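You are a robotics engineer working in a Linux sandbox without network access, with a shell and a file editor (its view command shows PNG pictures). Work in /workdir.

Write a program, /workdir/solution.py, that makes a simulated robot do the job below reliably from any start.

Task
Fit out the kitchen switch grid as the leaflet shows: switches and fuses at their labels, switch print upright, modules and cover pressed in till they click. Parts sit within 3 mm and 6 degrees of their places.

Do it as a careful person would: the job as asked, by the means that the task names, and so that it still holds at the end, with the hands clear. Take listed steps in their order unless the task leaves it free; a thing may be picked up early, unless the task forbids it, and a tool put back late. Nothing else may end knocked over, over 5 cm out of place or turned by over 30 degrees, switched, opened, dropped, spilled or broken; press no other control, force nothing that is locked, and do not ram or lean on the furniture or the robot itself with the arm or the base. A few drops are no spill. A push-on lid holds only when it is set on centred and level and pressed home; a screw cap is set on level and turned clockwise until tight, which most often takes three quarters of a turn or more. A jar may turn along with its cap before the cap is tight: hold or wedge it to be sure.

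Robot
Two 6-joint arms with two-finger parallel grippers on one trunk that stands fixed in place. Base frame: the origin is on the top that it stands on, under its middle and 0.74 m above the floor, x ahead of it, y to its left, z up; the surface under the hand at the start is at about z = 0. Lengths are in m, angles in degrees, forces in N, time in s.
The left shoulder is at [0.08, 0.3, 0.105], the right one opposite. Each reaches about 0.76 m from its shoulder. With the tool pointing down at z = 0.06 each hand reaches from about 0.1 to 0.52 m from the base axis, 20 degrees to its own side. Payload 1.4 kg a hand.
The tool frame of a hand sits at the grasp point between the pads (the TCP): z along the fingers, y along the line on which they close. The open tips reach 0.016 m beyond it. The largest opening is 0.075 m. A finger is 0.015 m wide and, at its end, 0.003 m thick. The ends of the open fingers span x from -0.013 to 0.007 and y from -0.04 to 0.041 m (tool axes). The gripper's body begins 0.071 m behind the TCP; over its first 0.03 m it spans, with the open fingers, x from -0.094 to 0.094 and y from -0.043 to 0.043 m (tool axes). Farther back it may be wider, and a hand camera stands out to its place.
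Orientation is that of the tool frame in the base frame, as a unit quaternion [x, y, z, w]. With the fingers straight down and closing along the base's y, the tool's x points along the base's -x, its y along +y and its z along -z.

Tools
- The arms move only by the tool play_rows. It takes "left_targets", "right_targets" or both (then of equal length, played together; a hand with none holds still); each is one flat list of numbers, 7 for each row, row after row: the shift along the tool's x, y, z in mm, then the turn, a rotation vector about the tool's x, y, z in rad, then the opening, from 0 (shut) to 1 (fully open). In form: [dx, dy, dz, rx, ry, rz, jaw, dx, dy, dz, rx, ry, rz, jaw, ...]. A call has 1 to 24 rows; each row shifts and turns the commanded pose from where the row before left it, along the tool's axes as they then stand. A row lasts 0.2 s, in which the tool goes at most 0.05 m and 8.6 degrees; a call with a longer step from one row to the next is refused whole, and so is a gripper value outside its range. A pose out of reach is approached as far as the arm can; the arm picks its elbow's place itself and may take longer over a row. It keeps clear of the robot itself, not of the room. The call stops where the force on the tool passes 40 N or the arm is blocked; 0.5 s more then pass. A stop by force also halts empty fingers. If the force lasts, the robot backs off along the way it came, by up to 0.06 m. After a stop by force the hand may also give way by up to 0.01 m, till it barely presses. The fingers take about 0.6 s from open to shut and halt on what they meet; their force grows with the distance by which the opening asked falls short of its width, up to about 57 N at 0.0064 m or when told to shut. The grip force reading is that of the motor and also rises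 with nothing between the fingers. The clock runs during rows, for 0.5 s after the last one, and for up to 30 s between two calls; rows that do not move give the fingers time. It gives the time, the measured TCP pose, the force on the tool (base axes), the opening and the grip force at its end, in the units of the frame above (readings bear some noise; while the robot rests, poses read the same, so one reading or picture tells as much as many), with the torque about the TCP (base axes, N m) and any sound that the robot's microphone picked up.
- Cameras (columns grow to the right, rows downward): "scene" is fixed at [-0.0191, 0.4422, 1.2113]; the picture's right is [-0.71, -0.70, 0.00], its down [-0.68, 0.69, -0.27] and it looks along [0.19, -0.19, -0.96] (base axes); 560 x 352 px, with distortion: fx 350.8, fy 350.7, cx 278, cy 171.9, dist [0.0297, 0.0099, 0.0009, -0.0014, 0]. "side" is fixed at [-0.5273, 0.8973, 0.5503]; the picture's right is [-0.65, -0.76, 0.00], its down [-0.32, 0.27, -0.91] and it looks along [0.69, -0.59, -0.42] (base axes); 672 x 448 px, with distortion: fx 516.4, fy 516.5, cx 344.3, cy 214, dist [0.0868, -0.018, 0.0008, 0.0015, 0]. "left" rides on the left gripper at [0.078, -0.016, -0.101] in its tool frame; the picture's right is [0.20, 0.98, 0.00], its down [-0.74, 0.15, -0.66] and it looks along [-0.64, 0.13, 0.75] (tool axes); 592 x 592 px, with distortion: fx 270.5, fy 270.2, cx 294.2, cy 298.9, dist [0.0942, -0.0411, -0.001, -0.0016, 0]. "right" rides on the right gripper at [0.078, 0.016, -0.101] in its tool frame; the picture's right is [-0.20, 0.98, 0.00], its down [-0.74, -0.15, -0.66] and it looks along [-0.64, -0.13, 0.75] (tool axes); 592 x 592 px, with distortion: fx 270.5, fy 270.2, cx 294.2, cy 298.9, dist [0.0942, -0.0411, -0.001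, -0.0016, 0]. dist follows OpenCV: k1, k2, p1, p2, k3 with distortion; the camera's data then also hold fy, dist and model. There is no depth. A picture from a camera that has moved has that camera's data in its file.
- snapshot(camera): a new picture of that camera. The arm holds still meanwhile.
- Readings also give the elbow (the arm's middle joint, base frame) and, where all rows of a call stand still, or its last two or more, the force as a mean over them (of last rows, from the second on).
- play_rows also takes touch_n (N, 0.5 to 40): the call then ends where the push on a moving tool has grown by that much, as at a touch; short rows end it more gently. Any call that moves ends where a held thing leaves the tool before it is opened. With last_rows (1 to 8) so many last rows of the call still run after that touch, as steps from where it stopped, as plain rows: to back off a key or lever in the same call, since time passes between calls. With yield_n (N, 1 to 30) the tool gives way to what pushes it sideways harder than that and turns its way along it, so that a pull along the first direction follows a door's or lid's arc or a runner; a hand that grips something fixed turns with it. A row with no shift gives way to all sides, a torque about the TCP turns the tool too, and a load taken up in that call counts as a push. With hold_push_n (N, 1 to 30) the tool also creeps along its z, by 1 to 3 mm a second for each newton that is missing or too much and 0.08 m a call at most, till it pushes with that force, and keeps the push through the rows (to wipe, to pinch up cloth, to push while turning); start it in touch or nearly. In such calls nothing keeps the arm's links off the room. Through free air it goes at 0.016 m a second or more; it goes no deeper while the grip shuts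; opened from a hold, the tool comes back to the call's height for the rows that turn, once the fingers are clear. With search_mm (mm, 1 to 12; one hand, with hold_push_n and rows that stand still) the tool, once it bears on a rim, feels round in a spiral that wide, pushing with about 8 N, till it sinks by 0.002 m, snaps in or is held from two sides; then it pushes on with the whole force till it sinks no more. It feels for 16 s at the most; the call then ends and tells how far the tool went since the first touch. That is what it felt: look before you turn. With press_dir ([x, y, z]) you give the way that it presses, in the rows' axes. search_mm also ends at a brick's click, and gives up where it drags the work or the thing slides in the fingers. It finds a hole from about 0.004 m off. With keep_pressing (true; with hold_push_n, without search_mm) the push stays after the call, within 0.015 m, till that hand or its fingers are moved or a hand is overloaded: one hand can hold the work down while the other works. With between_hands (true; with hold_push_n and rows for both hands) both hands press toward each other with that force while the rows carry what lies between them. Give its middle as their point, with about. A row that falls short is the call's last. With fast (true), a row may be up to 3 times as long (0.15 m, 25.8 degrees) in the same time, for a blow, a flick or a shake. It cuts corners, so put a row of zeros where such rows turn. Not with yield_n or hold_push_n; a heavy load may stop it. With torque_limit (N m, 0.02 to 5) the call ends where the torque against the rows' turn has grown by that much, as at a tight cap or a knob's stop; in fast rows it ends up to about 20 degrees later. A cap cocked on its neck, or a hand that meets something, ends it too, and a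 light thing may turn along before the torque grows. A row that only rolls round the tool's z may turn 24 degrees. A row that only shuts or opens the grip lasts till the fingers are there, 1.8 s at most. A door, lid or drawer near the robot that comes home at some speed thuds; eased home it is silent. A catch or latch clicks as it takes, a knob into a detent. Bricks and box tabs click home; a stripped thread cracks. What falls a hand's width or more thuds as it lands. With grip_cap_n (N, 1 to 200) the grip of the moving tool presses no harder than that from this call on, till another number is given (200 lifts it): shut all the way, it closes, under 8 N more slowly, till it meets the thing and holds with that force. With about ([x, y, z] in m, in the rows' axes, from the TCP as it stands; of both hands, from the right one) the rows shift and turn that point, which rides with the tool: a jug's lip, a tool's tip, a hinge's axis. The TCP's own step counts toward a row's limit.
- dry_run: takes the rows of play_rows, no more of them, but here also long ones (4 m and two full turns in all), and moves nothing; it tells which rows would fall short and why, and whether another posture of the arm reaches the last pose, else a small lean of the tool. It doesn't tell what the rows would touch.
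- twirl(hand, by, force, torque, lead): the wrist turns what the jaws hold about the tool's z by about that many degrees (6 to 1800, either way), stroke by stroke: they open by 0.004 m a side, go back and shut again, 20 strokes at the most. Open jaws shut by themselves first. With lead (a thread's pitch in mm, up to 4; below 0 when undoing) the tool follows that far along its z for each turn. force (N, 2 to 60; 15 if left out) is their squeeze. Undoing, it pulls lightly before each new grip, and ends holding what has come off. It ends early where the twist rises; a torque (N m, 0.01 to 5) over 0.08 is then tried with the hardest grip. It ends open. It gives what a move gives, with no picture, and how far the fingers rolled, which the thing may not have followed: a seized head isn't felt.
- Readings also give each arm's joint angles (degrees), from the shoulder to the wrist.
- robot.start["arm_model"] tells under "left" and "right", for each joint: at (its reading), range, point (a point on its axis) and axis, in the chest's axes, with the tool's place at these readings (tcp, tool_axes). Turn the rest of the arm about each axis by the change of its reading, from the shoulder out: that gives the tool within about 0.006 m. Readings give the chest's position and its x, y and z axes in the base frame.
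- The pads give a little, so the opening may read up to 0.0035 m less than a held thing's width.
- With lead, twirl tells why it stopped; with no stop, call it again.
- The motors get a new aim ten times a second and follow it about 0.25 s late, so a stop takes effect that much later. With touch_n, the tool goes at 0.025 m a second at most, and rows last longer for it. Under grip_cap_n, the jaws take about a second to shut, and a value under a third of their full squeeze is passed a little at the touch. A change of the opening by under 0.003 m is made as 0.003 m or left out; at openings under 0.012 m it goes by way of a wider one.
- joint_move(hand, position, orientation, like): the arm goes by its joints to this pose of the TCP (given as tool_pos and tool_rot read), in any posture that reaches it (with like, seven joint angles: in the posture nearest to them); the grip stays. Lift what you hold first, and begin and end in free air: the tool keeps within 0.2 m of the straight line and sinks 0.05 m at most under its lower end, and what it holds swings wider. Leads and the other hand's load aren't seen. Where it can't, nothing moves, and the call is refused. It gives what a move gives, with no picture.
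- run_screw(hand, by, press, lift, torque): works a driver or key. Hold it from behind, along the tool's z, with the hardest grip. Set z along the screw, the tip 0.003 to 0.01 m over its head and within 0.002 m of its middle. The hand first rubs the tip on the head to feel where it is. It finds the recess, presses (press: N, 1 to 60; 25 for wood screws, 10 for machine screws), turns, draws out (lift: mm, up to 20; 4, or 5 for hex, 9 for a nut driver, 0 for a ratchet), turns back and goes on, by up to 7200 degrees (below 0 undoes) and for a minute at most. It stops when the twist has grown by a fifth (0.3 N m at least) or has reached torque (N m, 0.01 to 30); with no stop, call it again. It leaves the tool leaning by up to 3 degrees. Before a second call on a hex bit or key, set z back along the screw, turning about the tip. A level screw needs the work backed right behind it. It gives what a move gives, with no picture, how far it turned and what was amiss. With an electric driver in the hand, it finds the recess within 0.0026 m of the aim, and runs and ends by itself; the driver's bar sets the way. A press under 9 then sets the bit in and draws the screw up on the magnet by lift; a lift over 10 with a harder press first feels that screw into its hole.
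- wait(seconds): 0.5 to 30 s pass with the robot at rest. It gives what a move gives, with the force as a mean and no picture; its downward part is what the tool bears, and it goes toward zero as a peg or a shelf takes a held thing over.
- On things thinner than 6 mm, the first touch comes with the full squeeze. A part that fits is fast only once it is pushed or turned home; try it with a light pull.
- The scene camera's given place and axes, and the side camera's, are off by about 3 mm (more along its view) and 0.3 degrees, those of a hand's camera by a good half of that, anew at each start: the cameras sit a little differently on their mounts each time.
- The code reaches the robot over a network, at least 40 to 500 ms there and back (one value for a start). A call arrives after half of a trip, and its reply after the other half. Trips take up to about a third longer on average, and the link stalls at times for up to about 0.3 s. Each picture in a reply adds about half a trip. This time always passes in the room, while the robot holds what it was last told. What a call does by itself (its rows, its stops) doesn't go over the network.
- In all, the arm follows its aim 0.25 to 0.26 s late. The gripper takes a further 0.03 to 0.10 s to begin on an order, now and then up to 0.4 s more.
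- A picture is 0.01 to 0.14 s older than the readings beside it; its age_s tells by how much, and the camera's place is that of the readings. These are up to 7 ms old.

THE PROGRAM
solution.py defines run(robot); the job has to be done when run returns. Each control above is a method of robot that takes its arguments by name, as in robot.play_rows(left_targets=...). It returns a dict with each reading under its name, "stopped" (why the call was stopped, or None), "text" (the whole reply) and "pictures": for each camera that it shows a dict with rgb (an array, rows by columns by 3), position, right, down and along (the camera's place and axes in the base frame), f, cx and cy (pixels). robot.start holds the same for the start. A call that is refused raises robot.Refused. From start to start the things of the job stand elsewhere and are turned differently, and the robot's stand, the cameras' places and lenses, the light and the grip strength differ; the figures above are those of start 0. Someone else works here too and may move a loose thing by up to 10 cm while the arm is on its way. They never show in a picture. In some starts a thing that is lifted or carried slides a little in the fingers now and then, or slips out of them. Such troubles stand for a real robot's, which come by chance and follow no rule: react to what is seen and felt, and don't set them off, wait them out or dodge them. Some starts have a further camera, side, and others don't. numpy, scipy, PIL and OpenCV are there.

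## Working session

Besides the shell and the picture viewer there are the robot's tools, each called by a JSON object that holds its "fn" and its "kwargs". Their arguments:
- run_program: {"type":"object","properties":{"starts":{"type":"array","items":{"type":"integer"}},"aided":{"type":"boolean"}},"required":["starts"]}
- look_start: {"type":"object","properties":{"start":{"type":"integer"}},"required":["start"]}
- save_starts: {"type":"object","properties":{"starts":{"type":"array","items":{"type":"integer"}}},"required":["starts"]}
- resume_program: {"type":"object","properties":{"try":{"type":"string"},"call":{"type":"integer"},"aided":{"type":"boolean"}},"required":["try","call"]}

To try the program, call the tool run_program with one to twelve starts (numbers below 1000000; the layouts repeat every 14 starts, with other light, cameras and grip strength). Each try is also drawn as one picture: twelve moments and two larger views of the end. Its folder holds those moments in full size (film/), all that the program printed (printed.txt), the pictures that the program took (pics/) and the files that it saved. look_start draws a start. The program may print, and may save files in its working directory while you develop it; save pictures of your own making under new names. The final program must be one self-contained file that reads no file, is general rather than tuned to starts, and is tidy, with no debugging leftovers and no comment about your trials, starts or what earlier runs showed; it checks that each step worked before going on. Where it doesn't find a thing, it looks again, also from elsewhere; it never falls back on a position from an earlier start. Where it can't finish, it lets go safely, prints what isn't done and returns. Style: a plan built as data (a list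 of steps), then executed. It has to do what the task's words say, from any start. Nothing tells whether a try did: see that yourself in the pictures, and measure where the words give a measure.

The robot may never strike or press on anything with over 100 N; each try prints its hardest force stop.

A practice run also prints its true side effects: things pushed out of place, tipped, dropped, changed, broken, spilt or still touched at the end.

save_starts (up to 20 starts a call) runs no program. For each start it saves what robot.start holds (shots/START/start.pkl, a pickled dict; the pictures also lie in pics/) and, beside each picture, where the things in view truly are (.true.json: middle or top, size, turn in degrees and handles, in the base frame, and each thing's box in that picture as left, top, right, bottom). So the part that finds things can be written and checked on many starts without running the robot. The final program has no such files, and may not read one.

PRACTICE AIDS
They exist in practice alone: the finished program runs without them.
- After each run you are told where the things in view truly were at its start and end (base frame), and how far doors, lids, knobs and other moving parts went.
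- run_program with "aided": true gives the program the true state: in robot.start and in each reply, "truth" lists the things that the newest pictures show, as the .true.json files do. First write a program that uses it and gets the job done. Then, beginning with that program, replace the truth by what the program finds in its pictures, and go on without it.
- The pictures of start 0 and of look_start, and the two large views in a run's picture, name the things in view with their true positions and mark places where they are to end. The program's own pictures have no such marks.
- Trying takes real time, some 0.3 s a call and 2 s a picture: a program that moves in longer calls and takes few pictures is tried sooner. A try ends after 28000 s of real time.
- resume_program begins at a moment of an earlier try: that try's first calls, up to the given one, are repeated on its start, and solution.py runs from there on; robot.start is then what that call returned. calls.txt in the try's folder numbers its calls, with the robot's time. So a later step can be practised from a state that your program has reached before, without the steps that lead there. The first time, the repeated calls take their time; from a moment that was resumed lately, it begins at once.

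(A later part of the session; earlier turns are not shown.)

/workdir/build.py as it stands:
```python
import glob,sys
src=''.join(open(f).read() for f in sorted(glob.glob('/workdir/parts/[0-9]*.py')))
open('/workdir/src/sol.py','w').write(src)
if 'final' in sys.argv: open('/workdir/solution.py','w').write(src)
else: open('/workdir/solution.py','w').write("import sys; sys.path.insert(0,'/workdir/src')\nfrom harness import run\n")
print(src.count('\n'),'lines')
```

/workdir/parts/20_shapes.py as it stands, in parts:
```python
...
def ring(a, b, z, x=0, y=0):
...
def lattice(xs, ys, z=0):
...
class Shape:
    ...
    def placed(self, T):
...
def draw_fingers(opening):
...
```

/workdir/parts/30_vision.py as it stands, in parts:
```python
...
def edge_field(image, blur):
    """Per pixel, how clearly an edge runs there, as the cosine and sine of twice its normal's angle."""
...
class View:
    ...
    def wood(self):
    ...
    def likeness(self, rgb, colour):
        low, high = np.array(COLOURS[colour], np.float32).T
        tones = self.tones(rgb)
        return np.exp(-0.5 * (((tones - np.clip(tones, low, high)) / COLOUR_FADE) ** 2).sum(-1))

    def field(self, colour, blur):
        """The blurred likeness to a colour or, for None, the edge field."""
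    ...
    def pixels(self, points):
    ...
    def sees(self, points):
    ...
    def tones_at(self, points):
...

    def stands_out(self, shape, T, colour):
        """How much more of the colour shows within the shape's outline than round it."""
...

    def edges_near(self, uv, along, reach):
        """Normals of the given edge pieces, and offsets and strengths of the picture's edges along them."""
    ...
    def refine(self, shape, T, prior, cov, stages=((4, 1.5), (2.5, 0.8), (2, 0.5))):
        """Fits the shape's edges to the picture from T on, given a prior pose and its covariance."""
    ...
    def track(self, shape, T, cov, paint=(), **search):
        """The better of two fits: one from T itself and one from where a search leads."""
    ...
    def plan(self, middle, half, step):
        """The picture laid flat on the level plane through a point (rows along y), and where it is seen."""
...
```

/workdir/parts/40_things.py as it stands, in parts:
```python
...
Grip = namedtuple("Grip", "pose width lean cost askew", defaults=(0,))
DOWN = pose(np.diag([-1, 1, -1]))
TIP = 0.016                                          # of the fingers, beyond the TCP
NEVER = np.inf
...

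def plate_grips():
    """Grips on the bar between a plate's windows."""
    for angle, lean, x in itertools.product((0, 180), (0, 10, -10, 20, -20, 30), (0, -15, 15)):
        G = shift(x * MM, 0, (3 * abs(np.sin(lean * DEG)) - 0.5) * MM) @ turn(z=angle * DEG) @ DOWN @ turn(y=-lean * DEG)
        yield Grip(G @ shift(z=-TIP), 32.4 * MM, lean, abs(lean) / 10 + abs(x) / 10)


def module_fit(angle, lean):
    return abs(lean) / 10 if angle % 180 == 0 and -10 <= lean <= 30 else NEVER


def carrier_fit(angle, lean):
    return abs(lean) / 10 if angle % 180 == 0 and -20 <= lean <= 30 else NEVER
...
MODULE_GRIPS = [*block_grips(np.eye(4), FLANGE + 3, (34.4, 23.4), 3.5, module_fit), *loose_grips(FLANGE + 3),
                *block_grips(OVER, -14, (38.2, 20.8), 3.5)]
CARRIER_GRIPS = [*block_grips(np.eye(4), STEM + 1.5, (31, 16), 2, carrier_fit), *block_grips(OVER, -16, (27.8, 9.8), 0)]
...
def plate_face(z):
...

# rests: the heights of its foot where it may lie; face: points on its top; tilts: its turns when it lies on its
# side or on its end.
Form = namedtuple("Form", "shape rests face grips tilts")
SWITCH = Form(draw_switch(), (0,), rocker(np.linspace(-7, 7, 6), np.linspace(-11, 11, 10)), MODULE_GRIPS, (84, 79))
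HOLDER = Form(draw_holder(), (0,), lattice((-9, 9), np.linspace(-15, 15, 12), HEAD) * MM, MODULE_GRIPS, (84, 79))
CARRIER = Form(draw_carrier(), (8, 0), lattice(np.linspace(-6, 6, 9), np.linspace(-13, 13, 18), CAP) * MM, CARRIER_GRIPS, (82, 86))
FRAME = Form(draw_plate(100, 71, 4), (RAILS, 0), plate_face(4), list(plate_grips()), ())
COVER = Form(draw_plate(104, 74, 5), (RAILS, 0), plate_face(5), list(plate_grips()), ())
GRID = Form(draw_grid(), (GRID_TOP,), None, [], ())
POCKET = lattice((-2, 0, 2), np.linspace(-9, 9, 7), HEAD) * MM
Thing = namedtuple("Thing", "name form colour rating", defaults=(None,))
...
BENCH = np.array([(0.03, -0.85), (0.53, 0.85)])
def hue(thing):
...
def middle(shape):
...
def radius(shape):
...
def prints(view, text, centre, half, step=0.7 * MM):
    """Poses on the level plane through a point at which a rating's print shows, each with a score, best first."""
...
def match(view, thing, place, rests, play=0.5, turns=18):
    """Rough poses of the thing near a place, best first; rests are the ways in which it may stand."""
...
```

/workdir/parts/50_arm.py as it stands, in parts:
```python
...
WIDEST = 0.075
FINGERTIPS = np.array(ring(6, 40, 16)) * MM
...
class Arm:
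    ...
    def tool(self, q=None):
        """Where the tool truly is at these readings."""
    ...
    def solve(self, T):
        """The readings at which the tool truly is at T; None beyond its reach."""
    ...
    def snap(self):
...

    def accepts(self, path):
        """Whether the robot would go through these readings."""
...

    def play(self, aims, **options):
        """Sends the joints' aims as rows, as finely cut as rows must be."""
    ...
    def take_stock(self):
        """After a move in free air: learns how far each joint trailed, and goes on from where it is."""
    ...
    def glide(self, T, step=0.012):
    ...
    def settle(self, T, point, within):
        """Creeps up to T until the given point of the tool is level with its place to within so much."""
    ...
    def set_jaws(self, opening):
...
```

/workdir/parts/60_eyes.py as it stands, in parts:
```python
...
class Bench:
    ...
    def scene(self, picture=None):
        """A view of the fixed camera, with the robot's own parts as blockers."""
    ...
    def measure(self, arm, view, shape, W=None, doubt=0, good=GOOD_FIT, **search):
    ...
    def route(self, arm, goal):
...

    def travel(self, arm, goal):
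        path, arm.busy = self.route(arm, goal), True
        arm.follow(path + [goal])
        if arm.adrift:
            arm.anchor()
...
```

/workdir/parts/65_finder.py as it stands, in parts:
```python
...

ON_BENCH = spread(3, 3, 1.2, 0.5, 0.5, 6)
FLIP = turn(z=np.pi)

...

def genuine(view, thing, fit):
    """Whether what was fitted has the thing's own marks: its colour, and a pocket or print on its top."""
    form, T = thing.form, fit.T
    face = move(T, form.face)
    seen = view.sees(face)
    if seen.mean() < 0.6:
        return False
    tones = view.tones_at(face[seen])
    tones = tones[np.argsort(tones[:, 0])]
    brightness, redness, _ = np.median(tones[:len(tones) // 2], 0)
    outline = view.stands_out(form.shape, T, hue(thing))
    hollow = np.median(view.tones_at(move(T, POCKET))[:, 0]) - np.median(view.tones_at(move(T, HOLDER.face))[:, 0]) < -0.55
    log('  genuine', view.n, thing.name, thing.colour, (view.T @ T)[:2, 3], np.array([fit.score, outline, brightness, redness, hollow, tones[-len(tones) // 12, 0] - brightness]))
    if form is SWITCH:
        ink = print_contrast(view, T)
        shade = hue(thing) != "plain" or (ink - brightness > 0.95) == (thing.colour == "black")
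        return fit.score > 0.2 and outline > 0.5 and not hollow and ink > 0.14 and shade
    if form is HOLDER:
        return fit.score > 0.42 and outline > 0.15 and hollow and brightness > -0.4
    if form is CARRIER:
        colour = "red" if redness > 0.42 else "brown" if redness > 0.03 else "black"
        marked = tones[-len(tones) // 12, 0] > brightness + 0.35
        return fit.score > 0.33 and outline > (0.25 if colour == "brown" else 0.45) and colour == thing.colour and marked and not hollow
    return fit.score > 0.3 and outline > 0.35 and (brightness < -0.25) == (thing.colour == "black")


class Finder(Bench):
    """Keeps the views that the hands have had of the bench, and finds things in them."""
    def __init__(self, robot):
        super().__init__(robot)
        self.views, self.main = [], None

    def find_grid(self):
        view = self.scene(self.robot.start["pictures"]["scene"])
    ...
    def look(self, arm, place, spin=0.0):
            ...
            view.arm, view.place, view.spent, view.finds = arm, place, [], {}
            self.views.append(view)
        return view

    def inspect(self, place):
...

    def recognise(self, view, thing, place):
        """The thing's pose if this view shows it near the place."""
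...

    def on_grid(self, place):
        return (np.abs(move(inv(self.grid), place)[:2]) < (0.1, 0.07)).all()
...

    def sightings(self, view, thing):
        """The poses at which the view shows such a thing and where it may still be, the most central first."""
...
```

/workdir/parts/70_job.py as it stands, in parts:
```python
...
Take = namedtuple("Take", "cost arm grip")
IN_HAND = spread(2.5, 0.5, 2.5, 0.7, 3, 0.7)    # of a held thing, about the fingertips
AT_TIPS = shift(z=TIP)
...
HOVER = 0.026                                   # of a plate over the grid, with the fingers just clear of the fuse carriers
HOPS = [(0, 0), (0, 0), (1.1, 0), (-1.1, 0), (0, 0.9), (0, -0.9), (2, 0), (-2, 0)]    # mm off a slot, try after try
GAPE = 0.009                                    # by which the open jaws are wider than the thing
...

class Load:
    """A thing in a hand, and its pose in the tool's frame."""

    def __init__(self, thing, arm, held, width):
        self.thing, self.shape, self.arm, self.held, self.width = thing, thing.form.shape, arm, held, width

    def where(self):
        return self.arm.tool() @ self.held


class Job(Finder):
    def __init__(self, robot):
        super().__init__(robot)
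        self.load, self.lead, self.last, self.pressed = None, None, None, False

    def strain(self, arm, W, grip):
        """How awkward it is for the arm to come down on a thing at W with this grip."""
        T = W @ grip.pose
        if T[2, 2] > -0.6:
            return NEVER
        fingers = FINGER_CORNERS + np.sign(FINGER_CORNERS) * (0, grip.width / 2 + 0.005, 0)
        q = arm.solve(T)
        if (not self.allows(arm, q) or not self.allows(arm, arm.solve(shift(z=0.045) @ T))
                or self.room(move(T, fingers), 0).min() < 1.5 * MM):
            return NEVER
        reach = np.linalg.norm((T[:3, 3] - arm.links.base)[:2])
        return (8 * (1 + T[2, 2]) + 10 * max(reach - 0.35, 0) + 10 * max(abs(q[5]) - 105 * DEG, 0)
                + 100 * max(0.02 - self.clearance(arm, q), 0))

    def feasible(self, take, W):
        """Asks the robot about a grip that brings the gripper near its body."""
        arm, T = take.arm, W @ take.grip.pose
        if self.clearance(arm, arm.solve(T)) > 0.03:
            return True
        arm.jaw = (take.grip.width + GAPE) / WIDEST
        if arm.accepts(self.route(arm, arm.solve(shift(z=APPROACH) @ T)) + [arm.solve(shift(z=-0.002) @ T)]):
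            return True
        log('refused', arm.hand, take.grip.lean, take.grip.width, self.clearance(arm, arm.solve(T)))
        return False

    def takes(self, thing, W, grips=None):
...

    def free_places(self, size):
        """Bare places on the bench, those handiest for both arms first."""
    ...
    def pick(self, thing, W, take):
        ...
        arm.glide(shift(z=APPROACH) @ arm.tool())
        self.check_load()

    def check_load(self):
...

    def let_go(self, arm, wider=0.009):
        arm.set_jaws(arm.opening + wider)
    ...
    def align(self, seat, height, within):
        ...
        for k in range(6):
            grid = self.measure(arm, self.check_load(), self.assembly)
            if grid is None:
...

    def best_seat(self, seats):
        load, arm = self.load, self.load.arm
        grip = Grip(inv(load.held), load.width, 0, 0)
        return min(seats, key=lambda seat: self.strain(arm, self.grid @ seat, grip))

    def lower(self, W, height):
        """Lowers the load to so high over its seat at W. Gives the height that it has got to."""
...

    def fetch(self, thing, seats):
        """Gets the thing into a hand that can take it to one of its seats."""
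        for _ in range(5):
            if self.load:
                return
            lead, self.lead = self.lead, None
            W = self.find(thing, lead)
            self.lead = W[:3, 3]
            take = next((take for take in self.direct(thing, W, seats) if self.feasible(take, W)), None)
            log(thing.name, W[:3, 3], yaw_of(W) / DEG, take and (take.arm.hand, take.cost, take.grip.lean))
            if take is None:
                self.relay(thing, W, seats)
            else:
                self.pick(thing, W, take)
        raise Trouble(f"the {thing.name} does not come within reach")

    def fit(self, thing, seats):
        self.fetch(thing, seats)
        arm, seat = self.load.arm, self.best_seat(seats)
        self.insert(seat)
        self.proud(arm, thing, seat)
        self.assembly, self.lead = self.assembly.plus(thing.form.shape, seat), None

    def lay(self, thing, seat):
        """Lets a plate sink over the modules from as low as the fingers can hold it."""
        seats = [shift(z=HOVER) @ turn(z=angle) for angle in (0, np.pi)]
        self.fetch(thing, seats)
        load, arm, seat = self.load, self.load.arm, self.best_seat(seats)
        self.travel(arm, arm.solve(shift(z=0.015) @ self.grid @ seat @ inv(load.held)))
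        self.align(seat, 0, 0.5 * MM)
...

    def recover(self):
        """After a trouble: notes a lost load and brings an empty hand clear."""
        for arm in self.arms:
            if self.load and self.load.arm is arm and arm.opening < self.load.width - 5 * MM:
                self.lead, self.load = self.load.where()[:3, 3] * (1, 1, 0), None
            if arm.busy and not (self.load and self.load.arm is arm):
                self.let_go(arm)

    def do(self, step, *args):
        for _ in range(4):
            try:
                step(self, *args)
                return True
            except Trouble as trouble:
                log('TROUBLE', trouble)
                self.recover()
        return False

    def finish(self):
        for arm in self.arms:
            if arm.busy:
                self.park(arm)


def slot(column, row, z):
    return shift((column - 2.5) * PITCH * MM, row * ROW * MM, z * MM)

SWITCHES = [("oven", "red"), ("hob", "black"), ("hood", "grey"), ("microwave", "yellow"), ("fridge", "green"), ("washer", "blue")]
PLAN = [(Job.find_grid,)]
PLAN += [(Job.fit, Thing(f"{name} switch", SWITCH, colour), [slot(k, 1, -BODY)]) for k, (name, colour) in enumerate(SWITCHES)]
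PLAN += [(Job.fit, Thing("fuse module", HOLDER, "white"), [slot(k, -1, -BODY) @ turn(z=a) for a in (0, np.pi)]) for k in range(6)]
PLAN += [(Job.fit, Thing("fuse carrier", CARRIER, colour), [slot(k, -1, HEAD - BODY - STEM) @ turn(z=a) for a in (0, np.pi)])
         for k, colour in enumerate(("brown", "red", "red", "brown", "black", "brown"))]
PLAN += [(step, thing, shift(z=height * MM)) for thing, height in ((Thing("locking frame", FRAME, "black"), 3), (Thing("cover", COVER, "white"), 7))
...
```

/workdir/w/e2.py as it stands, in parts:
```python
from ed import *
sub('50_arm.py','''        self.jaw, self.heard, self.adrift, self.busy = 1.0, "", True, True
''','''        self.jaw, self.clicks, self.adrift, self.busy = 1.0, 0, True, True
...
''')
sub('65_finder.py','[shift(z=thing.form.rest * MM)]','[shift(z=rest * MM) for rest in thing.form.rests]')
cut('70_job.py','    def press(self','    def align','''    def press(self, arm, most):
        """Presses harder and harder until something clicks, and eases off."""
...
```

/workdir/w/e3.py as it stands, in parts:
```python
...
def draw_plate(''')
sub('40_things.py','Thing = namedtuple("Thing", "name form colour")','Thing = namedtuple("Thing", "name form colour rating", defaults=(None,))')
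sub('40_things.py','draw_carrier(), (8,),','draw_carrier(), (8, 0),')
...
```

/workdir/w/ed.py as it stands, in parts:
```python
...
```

View /workdir/w/a.png

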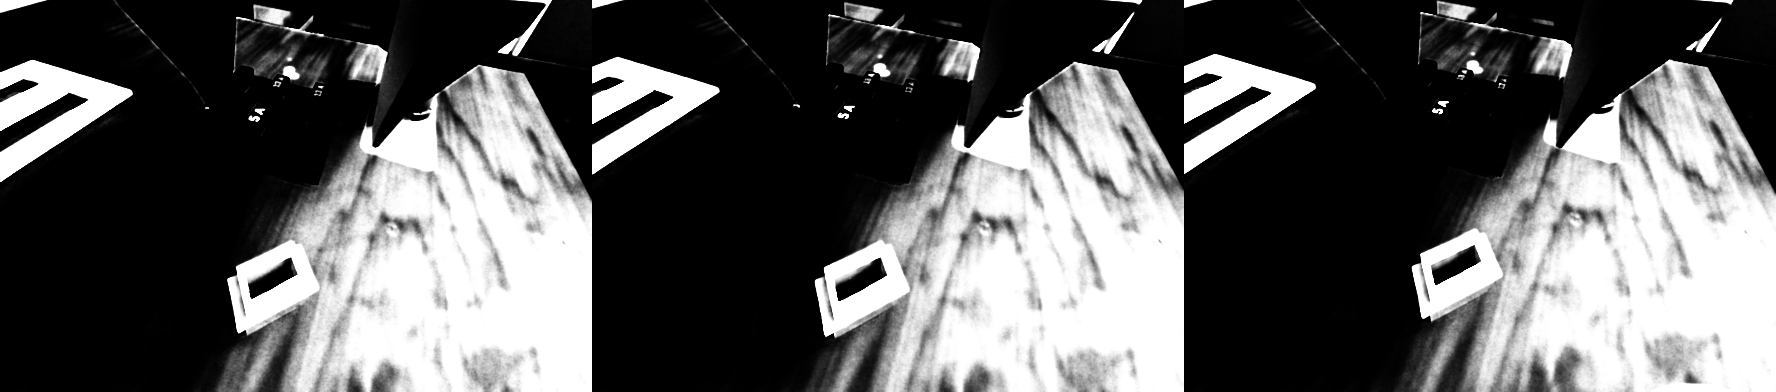

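```bash
cd /workdir/w && cat > e4.py <<'EOF'
from ed import *
# ---- vision
sub('30_vision.py','''        tones = self.tones(rgb)
        return np.exp''','''        tones = self.tones(rgb)
        if high[2] < 0:
            high = high - np.clip(tones[..., :1], 0, 0.3) * np.float32((0, 0, 0.35))    # glare bleaches the wood
        return np.exp''')
cut('30_vision.py','    def stands_out','    def edges_near','''    def outline(self, shape, T, grow=0):
        """The pixels that the shape covers at T, with so many more or fewer all round."""
        inside = np.zeros(self.rgb.shape[:2], np.uint8)
        for corners in shape.corners:
            hull = cv2.convexHull((self.pixels(move(T, corners)) * 8).round().astype(np.int32))
            cv2.fillConvexPoly(inside, hull, 1, shift=3)
        return (cv2.dilate if grow > 0 else cv2.erode)(inside, np.ones((2 * abs(grow) + 1,) * 2))

    def stands_out(self, shape, T, colour):
        """How much more of the colour shows within the shape's outline than round it."""
        like = self.field(colour, 0.5)
        rim = self.outline(shape, T, 4) - self.outline(shape, T, 1)
        return cv2.mean(like, self.outline(shape, T, -1))[0] - cv2.mean(like, rim)[0]

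    def drift(self, earlier, mask, reach=20):
        """By how many pixels the edges under a mask have moved since an earlier view."""
        pattern = (earlier.field(None, 1) * mask[..., None])[reach:-reach, reach:-reach]
        score = cv2.resize(cv2.matchTemplate(self.field(None, 1), pattern, cv2.TM_CCORR), None, fx=5, fy=5,
                           interpolation=cv2.INTER_CUBIC)
        return np.linalg.norm(np.array(cv2.minMaxLoc(score)[3]) - len(score) // 2) / 5

''')
# ---- grips
cut('40_things.py','def plate_grips','def module_fit','''def plate_grips():
    """Grips on the bar between a plate's windows and, only for bringing it nearer, on its rim."""
    bars = [(x, 0, 0, 32.4, abs(x) / 10) for x in (0, -15, 15)]
    bars += [(0, 62 * side, 0, 21, NEVER) for side in (-1, 1)]
    bars += [(90 * side, y, 90, 24, NEVER) for side in (-1, 1) for y in (-ROW, ROW)]
    for (x, y, across, width, cost), angle, lean in itertools.product(bars, (0, 180), (0, 10, -10, 20, -20, 30, -30)):
        tip = shift(x * MM, y * MM, 3 * abs(np.sin(lean * DEG)) * MM)
        G = tip @ turn(z=(across + angle) * DEG) @ DOWN @ turn(y=-lean * DEG) @ shift(z=-TIP)
        yield Grip(G, width * MM, lean, cost + abs(lean) / 10 if lean > -30 else NEVER)


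''')
# ---- arm
cut('50_arm.py','    def accepts','    def play','''    def accepts(self, way, stops):
        """Whether the robot would go along a way and then to each of these readings."""
        way = way[::-1][::len(way) // (24 - len(stops)) + 1][::-1]
        rows = self.rows([self.aim] + way + stops)
        return "fall short" not in self.robot.dry_run(**{self.hand + "_targets": np.ravel(rows).tolist()})["text"]

''')
sub('60_eyes.py','''    def travel(self, arm, goal):
''','''    def travel(self, arm, goal):
        if goal is None:
            raise Trouble("the way leads out of reach")
''')
# ---- finder
sub('65_finder.py','ON_BENCH = spread(3, 3, 1.2, 0.5, 0.5, 6)\n','ON_BENCH = spread(3, 3, 1.2, 0.15, 0.15, 6)\nCELL = 0.004                                    # of the map of the bench\n')
cut('65_finder.py','def genuine','class Finder','''def genuine(view, thing, fit):
    """Whether what was fitted has the thing's own marks: its colour, and a pocket or print on its top."""
    form, T = thing.form, fit.T
    face = move(T, form.face)
    seen = view.sees(face)
    if seen.mean() < 0.6:
        return False
    tones = view.tones_at(face[seen])
    brightness, redness, _ = np.median(tones[np.argsort(tones[:, 0])[:len(tones) // 2]], 0)
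    outline = view.stands_out(form.shape, T, hue(thing))
    hollow = np.median(view.tones_at(move(T, POCKET))[:, 0]) - np.median(view.tones_at(move(T, HOLDER.face))[:, 0]) < -0.55
    log('  genuine', view.n, thing.name, thing.colour, (view.T @ T)[:2, 3], np.array([fit.score, outline, brightness, redness, hollow]))
    if form is SWITCH:
        ink = print_contrast(view, T)
        shade = hue(thing) != "plain" or (ink - brightness > 0.95) == (thing.colour == "black")
        return outline > 0.5 and not hollow and ink > 0.14 and shade
    if form is HOLDER:
        return outline > 0.1 and hollow and brightness > -0.4
    if form is CARRIER:
        return thing.colour == "brown" or (redness > 0.25) == (thing.colour == "red")
    return outline > 0.35 and (brightness < -0.25) == (thing.colour == "black")


''')
sub('65_finder.py','''        self.views, self.main = [], None
''','''        self.views, self.main = [], None
        self.clutter = np.full((2 * np.round(np.ptp(BENCH, axis=0) / 2 / CELL).astype(int) + 1)[::-1], np.nan)
''')
sub('65_finder.py','''            self.views.append(view)
''','''            self.views.append(view)
            self.survey(view)
''')
cut('65_finder.py','    def recognise','    def on_grid','''    def survey(self, view):
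        """Notes in the map where this view shows anything but bare wood."""
        centre = np.r_[BENCH.mean(0), 0]
        flat, seen = view.plan(centre, np.ptp(BENCH, axis=0) / 2, CELL)
        foreign = (view.likeness(flat, "wood") < 0.02) | (np.linalg.norm(edge_field(flat, 1), axis=2) > 0.9)
        near = np.zeros(seen.shape, np.uint8)
        cv2.circle(near, self.cell(view.place), round(0.17 / CELL), 1, -1)
        seen = cv2.erode(near * seen, np.ones((5, 5))) > 0
        self.clutter[seen] = foreign[seen]

    def cell(self, place):
        return tuple(int(k) for k in np.round((place[:2] - BENCH.mean(0)) / CELL) + np.array(self.clutter.shape[::-1]) // 2)

    def bare(self, place, size):
        """Whether only wood has been seen round the place; None while some of it has not been seen."""
        (column, row), half = self.cell(place), round(size / CELL)
        patch = self.clutter[max(row - half, 0):row + half + 1, max(column - half, 0):column + half + 1]
        if patch.size < (2 * half + 1) ** 2 or cv2.blur(np.nan_to_num(patch), (9, 9)).max() > 0.15:
            return False
        return None if np.isnan(patch).mean() > 0.15 else True

    def guesses(self, view, thing):
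        """For each place where the view seems to show such a thing, a few rough poses."""
        rests = [shift(z=rest * MM) for rest in thing.form.rests]
        if thing.rating:
            eye = view.T[:3, 3]
            for score, P in prints(view, thing.rating, np.r_[view.place[:2], 0.034], 0.25):
                if score > 0.67 and not self.on_grid(P[:3, 3]):
                    along = [(eye[2] - rest[2, 3] - CAP * MM) / (eye[2] - P[2, 3]) for rest in rests]
                    yield [pose(P[:3, :3], (eye + (P[:3, 3] - eye) * s) * (1, 1, 0)) @ rest for s, rest in zip(along, rests)]
        else:
            for place in [place for place in self.hints(view, thing) if np.linalg.norm((place - view.place)[:2]) < 0.3][:10]:
                yield [find.W for find in match(view, thing, place, rests)[:3] if find.colour > 0.15]

    def recognise(self, view, thing, guesses):
        """The best fit from these rough poses, in the base frame, if it is the thing."""
        starts = [upright(view, thing.form, inv(view.T) @ W) for W in guesses]
        fits = [view.refine(thing.form.shape, T, T, ON_BENCH + spread(0, 0, 2, 1, 1, 0)) for T in starts]
        best = max(fits, key=lambda fit: fit.score, default=None)
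        if best is None or best.score < 0.2:
            return None
        best = best._replace(T=upright(view, thing.form, best.T))
        W = view.T @ best.T
        return best._replace(T=shift(*W[:3, 3]) @ turn(z=yaw_of(W))) if genuine(view, thing, best) else None

''')
cut('65_finder.py','    def sightings',None,'''    def sightings(self, thing, least=0.0):
        """Each view with a pose at which it shows such a thing that may still be there; new and central ones first."""
        key = thing.name, thing.colour
        for view in self.views[::-1]:
            if key not in view.finds:
                view.T = view.arm.tool(view.q) @ view.arm.camera
                fits = filter(None, (self.recognise(view, thing, guesses) for guesses in self.guesses(view, thing)))
                view.finds[key] = sorted(fits, key=lambda fit: np.linalg.norm(fit.T[:3, 3] - view.place))
                view.fields.clear()
            for fit in view.finds[key]:
                if fit.score > least and all(np.linalg.norm((fit.T[:3, 3] - place)[:2]) > 0.02 for place in view.spent):
                    yield view, fit.T

    def forget(self, place):
        for view in self.views:
            view.spent.append(place)

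    def places_to_look(self, thing):
        """Doubtful sightings, what the fixed camera hints at, and then the whole bench."""
        visited, hints = [], self.hints(self.scene(), thing)[:3]
        sweep = [np.array([x, self.grid[1, 3] + y, 0.02]) for y in (-0.18, 0.18, -0.36, 0.36, 0, -0.54, 0.54) for x in (0.16, 0.36)]
        sweep.sort(key=lambda place: max([0] + [k for k, view in enumerate(self.views)
                                                if np.linalg.norm((view.place - place)[:2]) < 0.1]))
        while True:
            places = [W[:3, 3] for _, W in self.sightings(thing)] + hints + sweep
            places = [place for place in places if all(np.linalg.norm((place - other)[:2]) > 0.03 for other in visited)]
            if not places:
                return
            visited.append(places[0])
            yield places[0]

    def find(self, thing, lead=None):
        """The thing's pose in a new view from close by; lead is where to look first."""
        places = self.places_to_look(thing)
        fresh = None if lead is None else self.inspect(lead)
        for _ in range(40):
            view, W = next(self.sightings(thing, thing.form.sure), (None, None))
            if W is not None and view is fresh and np.linalg.norm((W[:3, 3] - view.place)[:2]) < 0.04:
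                W = self.measure(view.arm, view, thing.form.shape, W, ON_BENCH, good=0.2)
                if W is not None:
                    return W
            place = next(places, None) if W is None else move(W, middle(thing.form.shape))
            if place is None:
                break
            if W is not None:
                self.forget(place)
            fresh = self.inspect(place)
        raise Trouble(f"the {thing.name} is not to be seen")


''')
sub('40_things.py','"shape rests face grips tilts"','"shape rests face sure grips tilts"')
sub('40_things.py','face: points on its top;','face: points on its top; sure: the least score of a sure fit;')
sub('40_things.py','10)), MODULE_GRIPS','10)), 0.2, MODULE_GRIPS')
sub('40_things.py','* MM, MODULE_GRIPS','* MM, 0.42, MODULE_GRIPS')
sub('40_things.py','* MM, CARRIER_GRIPS','* MM, 0.2, CARRIER_GRIPS')
sub('40_things.py','plate_face(4),','plate_face(4), 0.3,')
sub('40_things.py','plate_face(5),','plate_face(5), 0.3,')
sub('40_things.py','None, [], ())','None, 0.3, [], ())')
# ---- job
J='70_job.py'
cut(J,'IN_HAND = ','AT_TIPS','''GRASPED = spread(1.5, 0.5, 1.5, 0.6, 0.4, 0.6)  # of a thing just taken, about the fingertips
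SLID = spread(4, 0.5, 4, 0.7, 9, 0.7)           # and of one that has moved between them
''')
cut(J,'class Load','class Job','''class Load:
    """A thing in a hand. held is its pose in the tool's frame, stop where to set it down unless it may go onward."""

    def __init__(self, thing, arm, held, origin, stop):
        self.thing, self.shape, self.arm, self.held = thing, thing.form.shape, arm, held
        self.origin, self.stop, self.onward = origin, stop, stop is None
        self.width, self.setbacks = arm.opening, 0
        self.view = self.mask = None

    def where(self):
        return self.arm.tool() @ self.held

    def grip(self):
        return Grip(inv(self.held), self.width, 0, 0)

    def lost(self):
        return self.arm.opening < self.width / 2

    def gauge(self, doubt):
        """Measures how it sits in the hand, and keeps the picture."""
        arm, view = self.arm, self.arm.snap()
        fit = view.track(self.shape, inv(arm.camera) @ self.held, doubt)
        log('gauge', round(fit.score, 2), untwist(inv(AT_TIPS) @ arm.camera @ fit.T @ inv(self.held) @ AT_TIPS) / U, arm.opening)
        self.held, self.view = arm.camera @ fit.T, view
        self.mask = view.outline(self.shape, fit.T, 1) > view.outline(draw_fingers(arm.opening), inv(arm.camera), 3)
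        arm.outline = np.vstack([FINGERTIPS, move(self.held, np.vstack(self.shape.corners))])

    def check(self):
        """Makes sure that it still sits as it did. Gives the view, with the load as a blocker."""
        if self.lost():
            raise Trouble(f"the {self.thing.name} has slipped out")
        view = self.arm.snap()
        drift = view.drift(self.view, self.mask)
        log('drift', drift)
        if drift > 1.3:
            raise Trouble(f"the {self.thing.name} has slid in the fingers")
        view.blockers += self.shape.placed(inv(self.arm.camera) @ self.held)
        return view


''')
sub(J,'100 * max(0.02 - self.clearance','150 * max(0.02 - self.clearance')
cut(J,'        arm.jaw = (take.grip.width + GAPE) / WIDEST\n        if arm.accepts',"        log('refused'",'''        arm.jaw = (take.grip.width + GAPE) / WIDEST
        stops = [arm.solve(shift(x, y, z) @ T) for z in (APPROACH, -0.003) for x, y, _ in ring(0.004, 0.004, 0)]
        if all(q is not None for q in stops) and arm.accepts(self.route(arm, stops[0]), stops):
            return True
''')
cut(J,'    def free_places','    def let_go','''    def free_places(self, arm, size):
        """Places on the bench that are not known to be taken, those handiest for this arm and the grid's first."""
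        places = lattice(np.arange(0.16, 0.42, 0.02), np.arange(-0.7, 0.7, 0.02))
        strains = sum(np.abs(np.linalg.norm(places - each.links.base, axis=1) - 0.28) for each in (arm, self.main, self.main))
        chosen = []
        for place in places[np.argsort(strains)]:
            if ((np.abs(move(inv(self.grid), place)[:2]) > np.array([0.125, 0.095]) + size).any()
                    and all(np.linalg.norm(place - other) > 0.07 for other in chosen) and self.bare(place, size) is not False):
                chosen.append(place)
                yield place

    def stopover(self, thing, takes, seats):
        """Where to set the thing down, turned how and with which of these takes, so that it can go on to its seat."""
        size = max(0.04, 0.9 * radius(thing.form.shape))
        for _ in range(5 if takes else 0):
            options = []
            for place in itertools.islice(self.free_places(takes[0].arm, size), 6):
                unseen = 0 if self.bare(place, size) else NEVER if self.load else 0.5
                for goal in (shift(*place) @ turn(z=yaw) for yaw in np.arange(8) * np.pi / 4):
                    cost, take = min(((unseen + take.cost + self.strain(take.arm, goal, take.grip), take) for take in takes),
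                                     key=lambda option: option[0])
                    if cost < NEVER:
                        options += [(cost + onward.cost, take, goal) for onward in self.direct(thing, goal, seats)[:1]]
            if not options:
                break
            cost, take, goal = min(options, key=lambda option: option[0])
            log('relay', cost, take.arm.hand, take.grip.lean, take.grip.width, goal[:3, 3], yaw_of(goal) / DEG)
            if not self.load:
                self.inspect(goal[:3, 3])
            if self.bare(goal[:3, 3], size) is not False:
                return take, goal
        raise Trouble(f"there is no way to bring the {thing.name} within reach")

    def pick(self, thing, W, take, stop=None):
        """Takes the thing up from where it stands."""
        _, arm, grip = take
        if arm not in self.calibrated:
            self.calibrate(arm)
        arm.jaw = (grip.width + GAPE) / WIDEST
        above = shift(z=APPROACH)
        self.travel(arm, arm.solve(above @ W @ grip.pose))
        for _ in range(3):
            W = self.measure(arm, arm.snap(), thing.form.shape, W, ON_BENCH, good=0.25)
            if W is None:
                raise Trouble(f"the {thing.name} is no longer where it was")
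            distance, angle = apart(arm.tool(), above @ W @ grip.pose)
            log('pick', distance, angle / DEG)
            if distance < 0.008 and angle < 6 * DEG:
                break
            arm.glide(above @ W @ grip.pose)
        arm.glide(shift(z=0.02) @ W @ grip.pose)
        arm.glide(shift(z=0.002) @ W @ grip.pose)
        arm.settle(W @ grip.pose, (0, 0, TIP), 1.2 * MM)
        off = untwist(inv(arm.tool() @ AT_TIPS) @ W @ grip.pose @ AT_TIPS) * (1, 0, 1, 0, 1, 0)
        self.forget(move(W, middle(thing.form.shape)))
        arm.set_jaws(0)
        arm.take_stock()
        log('opening', arm.opening, arm.force, off / U)
        width = arm.opening + 1.3 * MM
        if not (20 * MM < width if grip.askew else abs(width - grip.width) < 2.8 * MM):
            raise Trouble(f"the jaws did not close on the {thing.name}")
        self.load = load = Load(thing, arm, AT_TIPS @ twist(off) @ inv(grip.pose @ AT_TIPS), W, stop)
        load.gauge(carried(GRASPED, inv(load.held) @ AT_TIPS) + spread(4, 4, 0, 0, 0, 0.6 * grip.askew) * (grip.askew > 0))
        arm.glide(above @ arm.tool())

''')
sub(J,'''        self.check_load()
        home''','''        load.check()
        home''')
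sub(J,'self.measure(arm, self.check_load(), self.assembly)','self.measure(arm, load.check(), self.assembly)')
cut(J,'    def best_seat','    def lower','''    def best_seat(self, seats):
        strain, k = min((self.strain(self.load.arm, self.grid @ seat, self.load.grip()), k) for k, seat in enumerate(seats))
        return seats[k] if strain < NEVER else None

''')
cut(J,'    def fetch','    def fit','''    def fetch(self, thing, seats):
        """Gets the thing into a hand that can take it to one of its seats, by way of other places if need be."""
        for _ in range(5):
            if self.load is None:
                lead, self.lead = self.lead, None
                W = self.find(thing, lead)
                self.lead = W[:3, 3]
                take, stop = next((take for take in self.direct(thing, W, seats) if self.feasible(take, W)), None), None
                log(thing.name, W[:3, 3], yaw_of(W) / DEG, take and (take.arm.hand, take.cost, take.grip.lean))
                if take is None:
                    takes = itertools.islice((take for take in self.takes(thing, W)[:40] if self.feasible(take, W)), 8)
                    take, stop = self.stopover(thing, list(takes), seats)
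                self.pick(thing, W, take, stop)
            load, seat = self.load, self.best_seat(seats)
            if load.onward and seat is not None:
                return seat
            if load.stop is None and thing.form is CARRIER:
                load.stop = self.stopover(thing, [Take(0, load.arm, load.grip())], seats)[1]
            self.set_down(load.origin if load.stop is None else load.stop)
        raise Trouble(f"the {thing.name} does not come within reach")

''')
sub(J,'''        self.fetch(thing, seats)
        arm, seat = self.load.arm, self.best_seat(seats)
''','''        seat = self.fetch(thing, seats)
        arm = self.load.arm
''')
sub(J,'''        seats = [shift(z=HOVER) @ turn(z=angle) for angle in (0, np.pi)]
        self.fetch(thing, seats)
        load, arm, seat = self.load, self.load.arm, self.best_seat(seats)
''','''        seat = self.fetch(thing, [shift(z=HOVER) @ turn(z=angle) for angle in (0, np.pi)])
        load, arm = self.load, self.load.arm
''')
sub(J,'HOPS = [(0, 0), (0, 0), (1.1, 0), (-1.1, 0), (0, 0.9), (0, -0.9), (2, 0), (-2, 0)] ','HOPS = [(0, 0), (1.1, 0), (-1.1, 0), (0, 0.9), (0, -0.9)]')
cut(J,'    def recover','    def finish','''    def recover(self):
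        """After a trouble: brings empty hands clear, and measures anew how a load sits."""
        if self.load and self.load.lost():
            self.lead, self.load = self.load.where()[:3, 3] * (1, 1, 0), None
        load = self.load
        for arm in self.arms:
            if arm.busy and not (load and load.arm is arm):
                self.let_go(arm)
        if load:
            load.setbacks += 1
            load.onward &= load.setbacks < 2
            self.travel(load.arm, load.arm.solve(shift(z=0.05) @ load.origin @ inv(load.held)))
            load.gauge(carried(SLID, inv(load.held) @ AT_TIPS))

    def do(self, step, *args):
        for attempt in range(8):
            try:
                if attempt:
                    self.recover()
                step(self, *args)
                return True
            except Trouble as trouble:
                log('TROUBLE', trouble)
        return False

''')
sub(J,'''Thing("fuse carrier", CARRIER, colour), [''','''Thing(f"{rating} fuse carrier", CARRIER, RATINGS[rating], rating), [''')
sub(J,'''for k, colour in enumerate(("brown", "red", "red", "brown", "black", "brown"))]''','''for k, rating in enumerate(("13 A", "3 A", "3 A", "13 A", "5 A", "13 A"))]''')
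sub(J,'PLAN = [(Job.find_grid,)]','RATINGS = {"3 A": "red", "5 A": "black", "13 A": "brown"}\nPLAN = [(Job.find_grid,)]')
EOF
python e4.py && cd .. && python build.py && cd w && cat > t49.py <<'EOF'
from lib import *
from t45 import seqs,SH
for run,st in ((19,12),(19,1),(15,4),(18,0)):
    R=Run(run,st); print(run,st)
    for sq in seqs(R):
        name,shape=SH[sq[0]['npts']]; v0=R.view(sq[0]['n']); m=v0.outline(shape,sq[0]['T'],1)>v0.outline(draw_fingers(v0.opening),inv(v0.mount),3)
        if len(sq)<2: continue
        print(' ',name,np.array([R.view(t['n']).drift(v0,m) for t in sq[1:][::max(1,len(sq)//5)]]).round(1),end=';')
    print()
ims=[]
for st,k in ((12,19),(2,13),(3,2),(1,13)):
    job=load_ck(19,st,k); job.clutter=np.full((2 * np.round(np.ptp(BENCH, axis=0) / 2 / CELL).astype(int) + 1)[::-1], np.nan)
    for v in job.views: job.survey(v)
    im=np.repeat(np.uint8(np.nan_to_num(255-job.clutter*255,nan=128))[...,None],3,2)
    for size,c in ((.04,(0,200,0)),(.11,(0,0,255))):
        for p in itertools.islice(job.free_places(job.main,size),6): cv2.circle(im,job.cell(p),2,c,-1 if job.bare(p,size) else 1)
    ims.append(cv2.resize(im,None,fx=2,fy=2,interpolation=0))
sheet(ims,4)
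EOF
python t49.py
```

```text
1688 lines
19 12
  S [0.2 0.3];  S [0.3 0.3 0.3 0.3 0.4 0.8];  S [0.6 0.4 0.4];  S [0.2 0.2 0. ];  S [0.3];  S [0.4 0.2 0. ];  S [0.3 0.2 0.2];  H [0.3 0.3];  H [0.2 0.3];  H [0.3 0.3];  H [0.3 0.2];  H [0.3 0.3 0.4];  H [0.2 0.2];  C [0.2 0.2];  C [0.2 0.2 0.2 0.2];  C [0.2 0.  0.  0.2 0.  0. ];  C [0. 0.];  C [0. 0.];  C [0.3 0.  0.  0. ];
19 1
  S [0.  0.2];  S [0.3 0. ];  S [0.3 0.4 0.4 0.4];  S [0.2 0.2 0.2];  S [0.3 0.2];  S [0.2 0.3];  H [0.2 0. ];  H [0.2 0.2];  H [0.  0.3 0.3 0.  0.2 0.3];  H [0.  0.3 0.2];  H [0.  0.2];  H [0.  0.3 0.3];
15 4
  S [0.3 0.3 0.2 0.2];  S [0. 0.];  S [0.3 0.6];  S [0.4 0.3];  S [0.2 0.4];  S [0.2 0.  0.2];  H [0.3 0.3 0.3];  H [0.  0.2];  H [0.3 0.3];  H [0.2 0.3 0.2];  H [0.2 0.3 0.4];  H [0.3 0.2];  C [0.2];  C [0.2 0.2];  C [0.2 0.2 0. ];  C [0.2 0.3 0.2 0.2 0.2 0.2 0.2 0.2];  C [0.  0.  0.2 0.2 0.2];
18 0
  C [0. 0.];  C [0.2 0.  0. ];  F [0.3 0.2 0.2 0.4 0.4 0.4];
```

View /workdir/w/a.png

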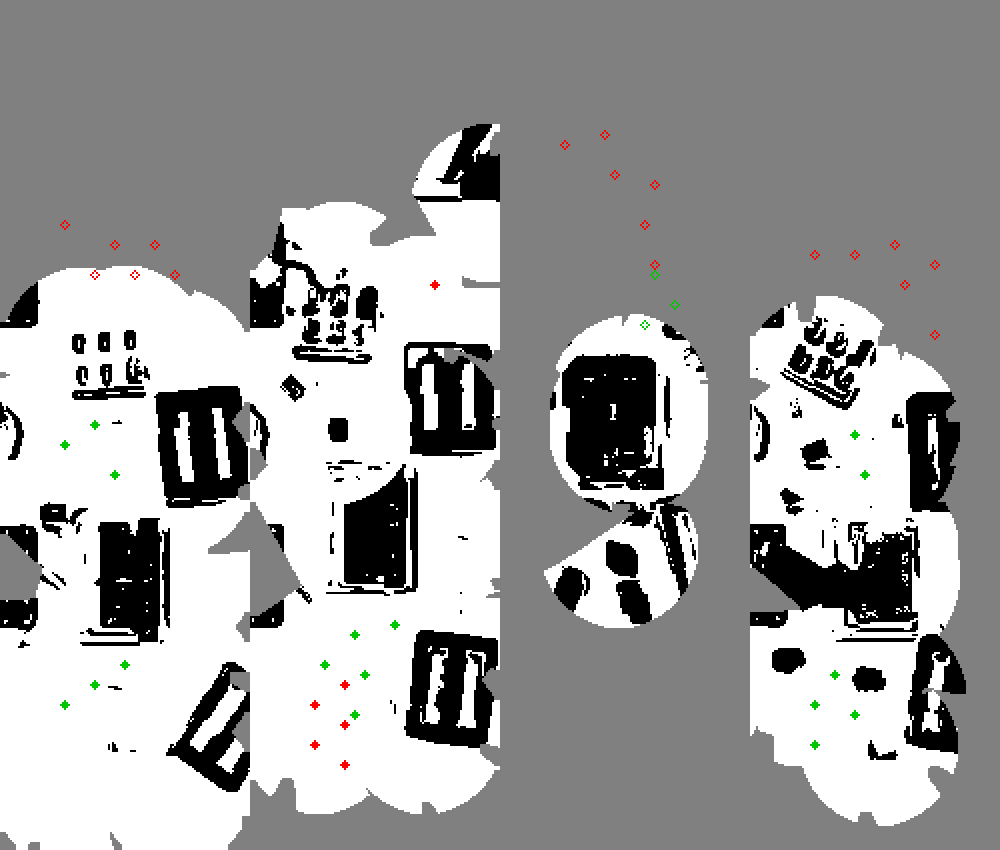

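```bash
cd /workdir/w && cat > e5.py <<'EOF'
from ed import *
sub('65_finder.py','.max() > 0.15:','.max() > 0.25:')
sub('65_finder.py','''        near = np.zeros(seen.shape, np.uint8)
        cv2.circle(near, self.cell(view.place), round(0.17 / CELL), 1, -1)
        seen = cv2.erode(near * seen, np.ones((5, 5))) > 0
''','''        seen = cv2.erode(np.uint8(seen & self.cells(view.place, 0.17)), np.ones((5, 5))) > 0
''')
cut('65_finder.py','    def cell(','    def guesses','''    def cells(self, place, size):
        """The cells of the map within a square round the place."""
        xs, ys = (centre + (np.arange(count) - count // 2) * CELL for centre, count in zip(BENCH.mean(0), self.clutter.shape[::-1]))
        return np.outer(np.abs(ys - place[1]) < size, np.abs(xs - place[0]) < size)

    def bare(self, place, size):
        """Whether only wood has been seen round the place; None while some of it has not been seen."""
        cells = self.cells(place, size)
        if cv2.blur(np.nan_to_num(self.clutter) * cells, (9, 9)).max() > 0.25:
            return False
        return None if np.isnan(self.clutter[cells]).mean() > 0.15 else True

''')
J='70_job.py'
cut(J,'    def free_places','        chosen = []','''    def free_places(self, arm, seat, size):
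        """Places on the bench that are not known to be taken, those handiest for this arm and for the seat first."""
        places = lattice(np.arange(0.16, 0.53 - size, 0.02), np.arange(-0.7, 0.7, 0.02))
        strains = {each: np.abs(np.linalg.norm(places - each.links.base, axis=1) - 0.28) for each in self.arms}
        fitters = [each for each in self.arms if each is self.main or np.linalg.norm((self.grid @ seat)[:3, 3] - each.links.base) < 0.41]
        strains = strains[arm] + 2 * np.min([strains[each] for each in fitters], 0) + 0.1 * np.linalg.norm(places - self.grid[:3, 3], axis=1)
''')
sub(J,'self.free_places(takes[0].arm, size)','self.free_places(takes[0].arm, seats[0], size)')
sub(J,'''        self.load = load = Load(''','''        self.clutter[self.cells(W[:3, 3], radius(thing.form.shape) + 0.02)] = np.nan
        self.load = load = Load(''')
EOF
python e5.py && cd .. && python build.py && python - <<'EOF'
import sys; sys.path.insert(0,'/workdir/w')
from lib import *
import time
for st,k,W in ((12,19,shift(.476,.59,.016)@turn(z=-56*DEG)),(3,2,shift(.1213,.1804,0)@turn(z=-131.4*DEG))):
    job=load_ck(19,st,k); job.clutter=np.full((2 * np.round(np.ptp(BENCH, axis=0) / 2 / CELL).astype(int) + 1)[::-1], np.nan)
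    for v in job.views: job.survey(v)
    job.inspect=lambda p:None; sol.log=print; th=PLAN[k][1]; t0=time.time()
    takes=job.takes(th,W)[:8]; print([(round(float(t.cost),1),t.grip.lean,t.grip.width) for t in takes])
    job.stopover(th,takes,PLAN[k][2] if k<19 else [shift(z=HOVER)]); print(time.time()-t0)
EOF
```

```text
1690 lines
[(1.0, 0, 0.021), (1.0, 0, 0.021), (1.1, -10, 0.021), (1.1, 10, 0.021), (1.1, 10, 0.021), (1.1, -10, 0.021), (1.4, 10, 0.024), (1.4, 10, 0.024)]Traceback (most recent call last):
  File "<stdin>", line 9, in <module>
  File "/workdir/src/sol.py", line 1433, in stopover
    raise Trouble(f"there is no way to bring the {thing.name} within reach")
sol.Trouble: there is no way to bring the locking frame within reach
```

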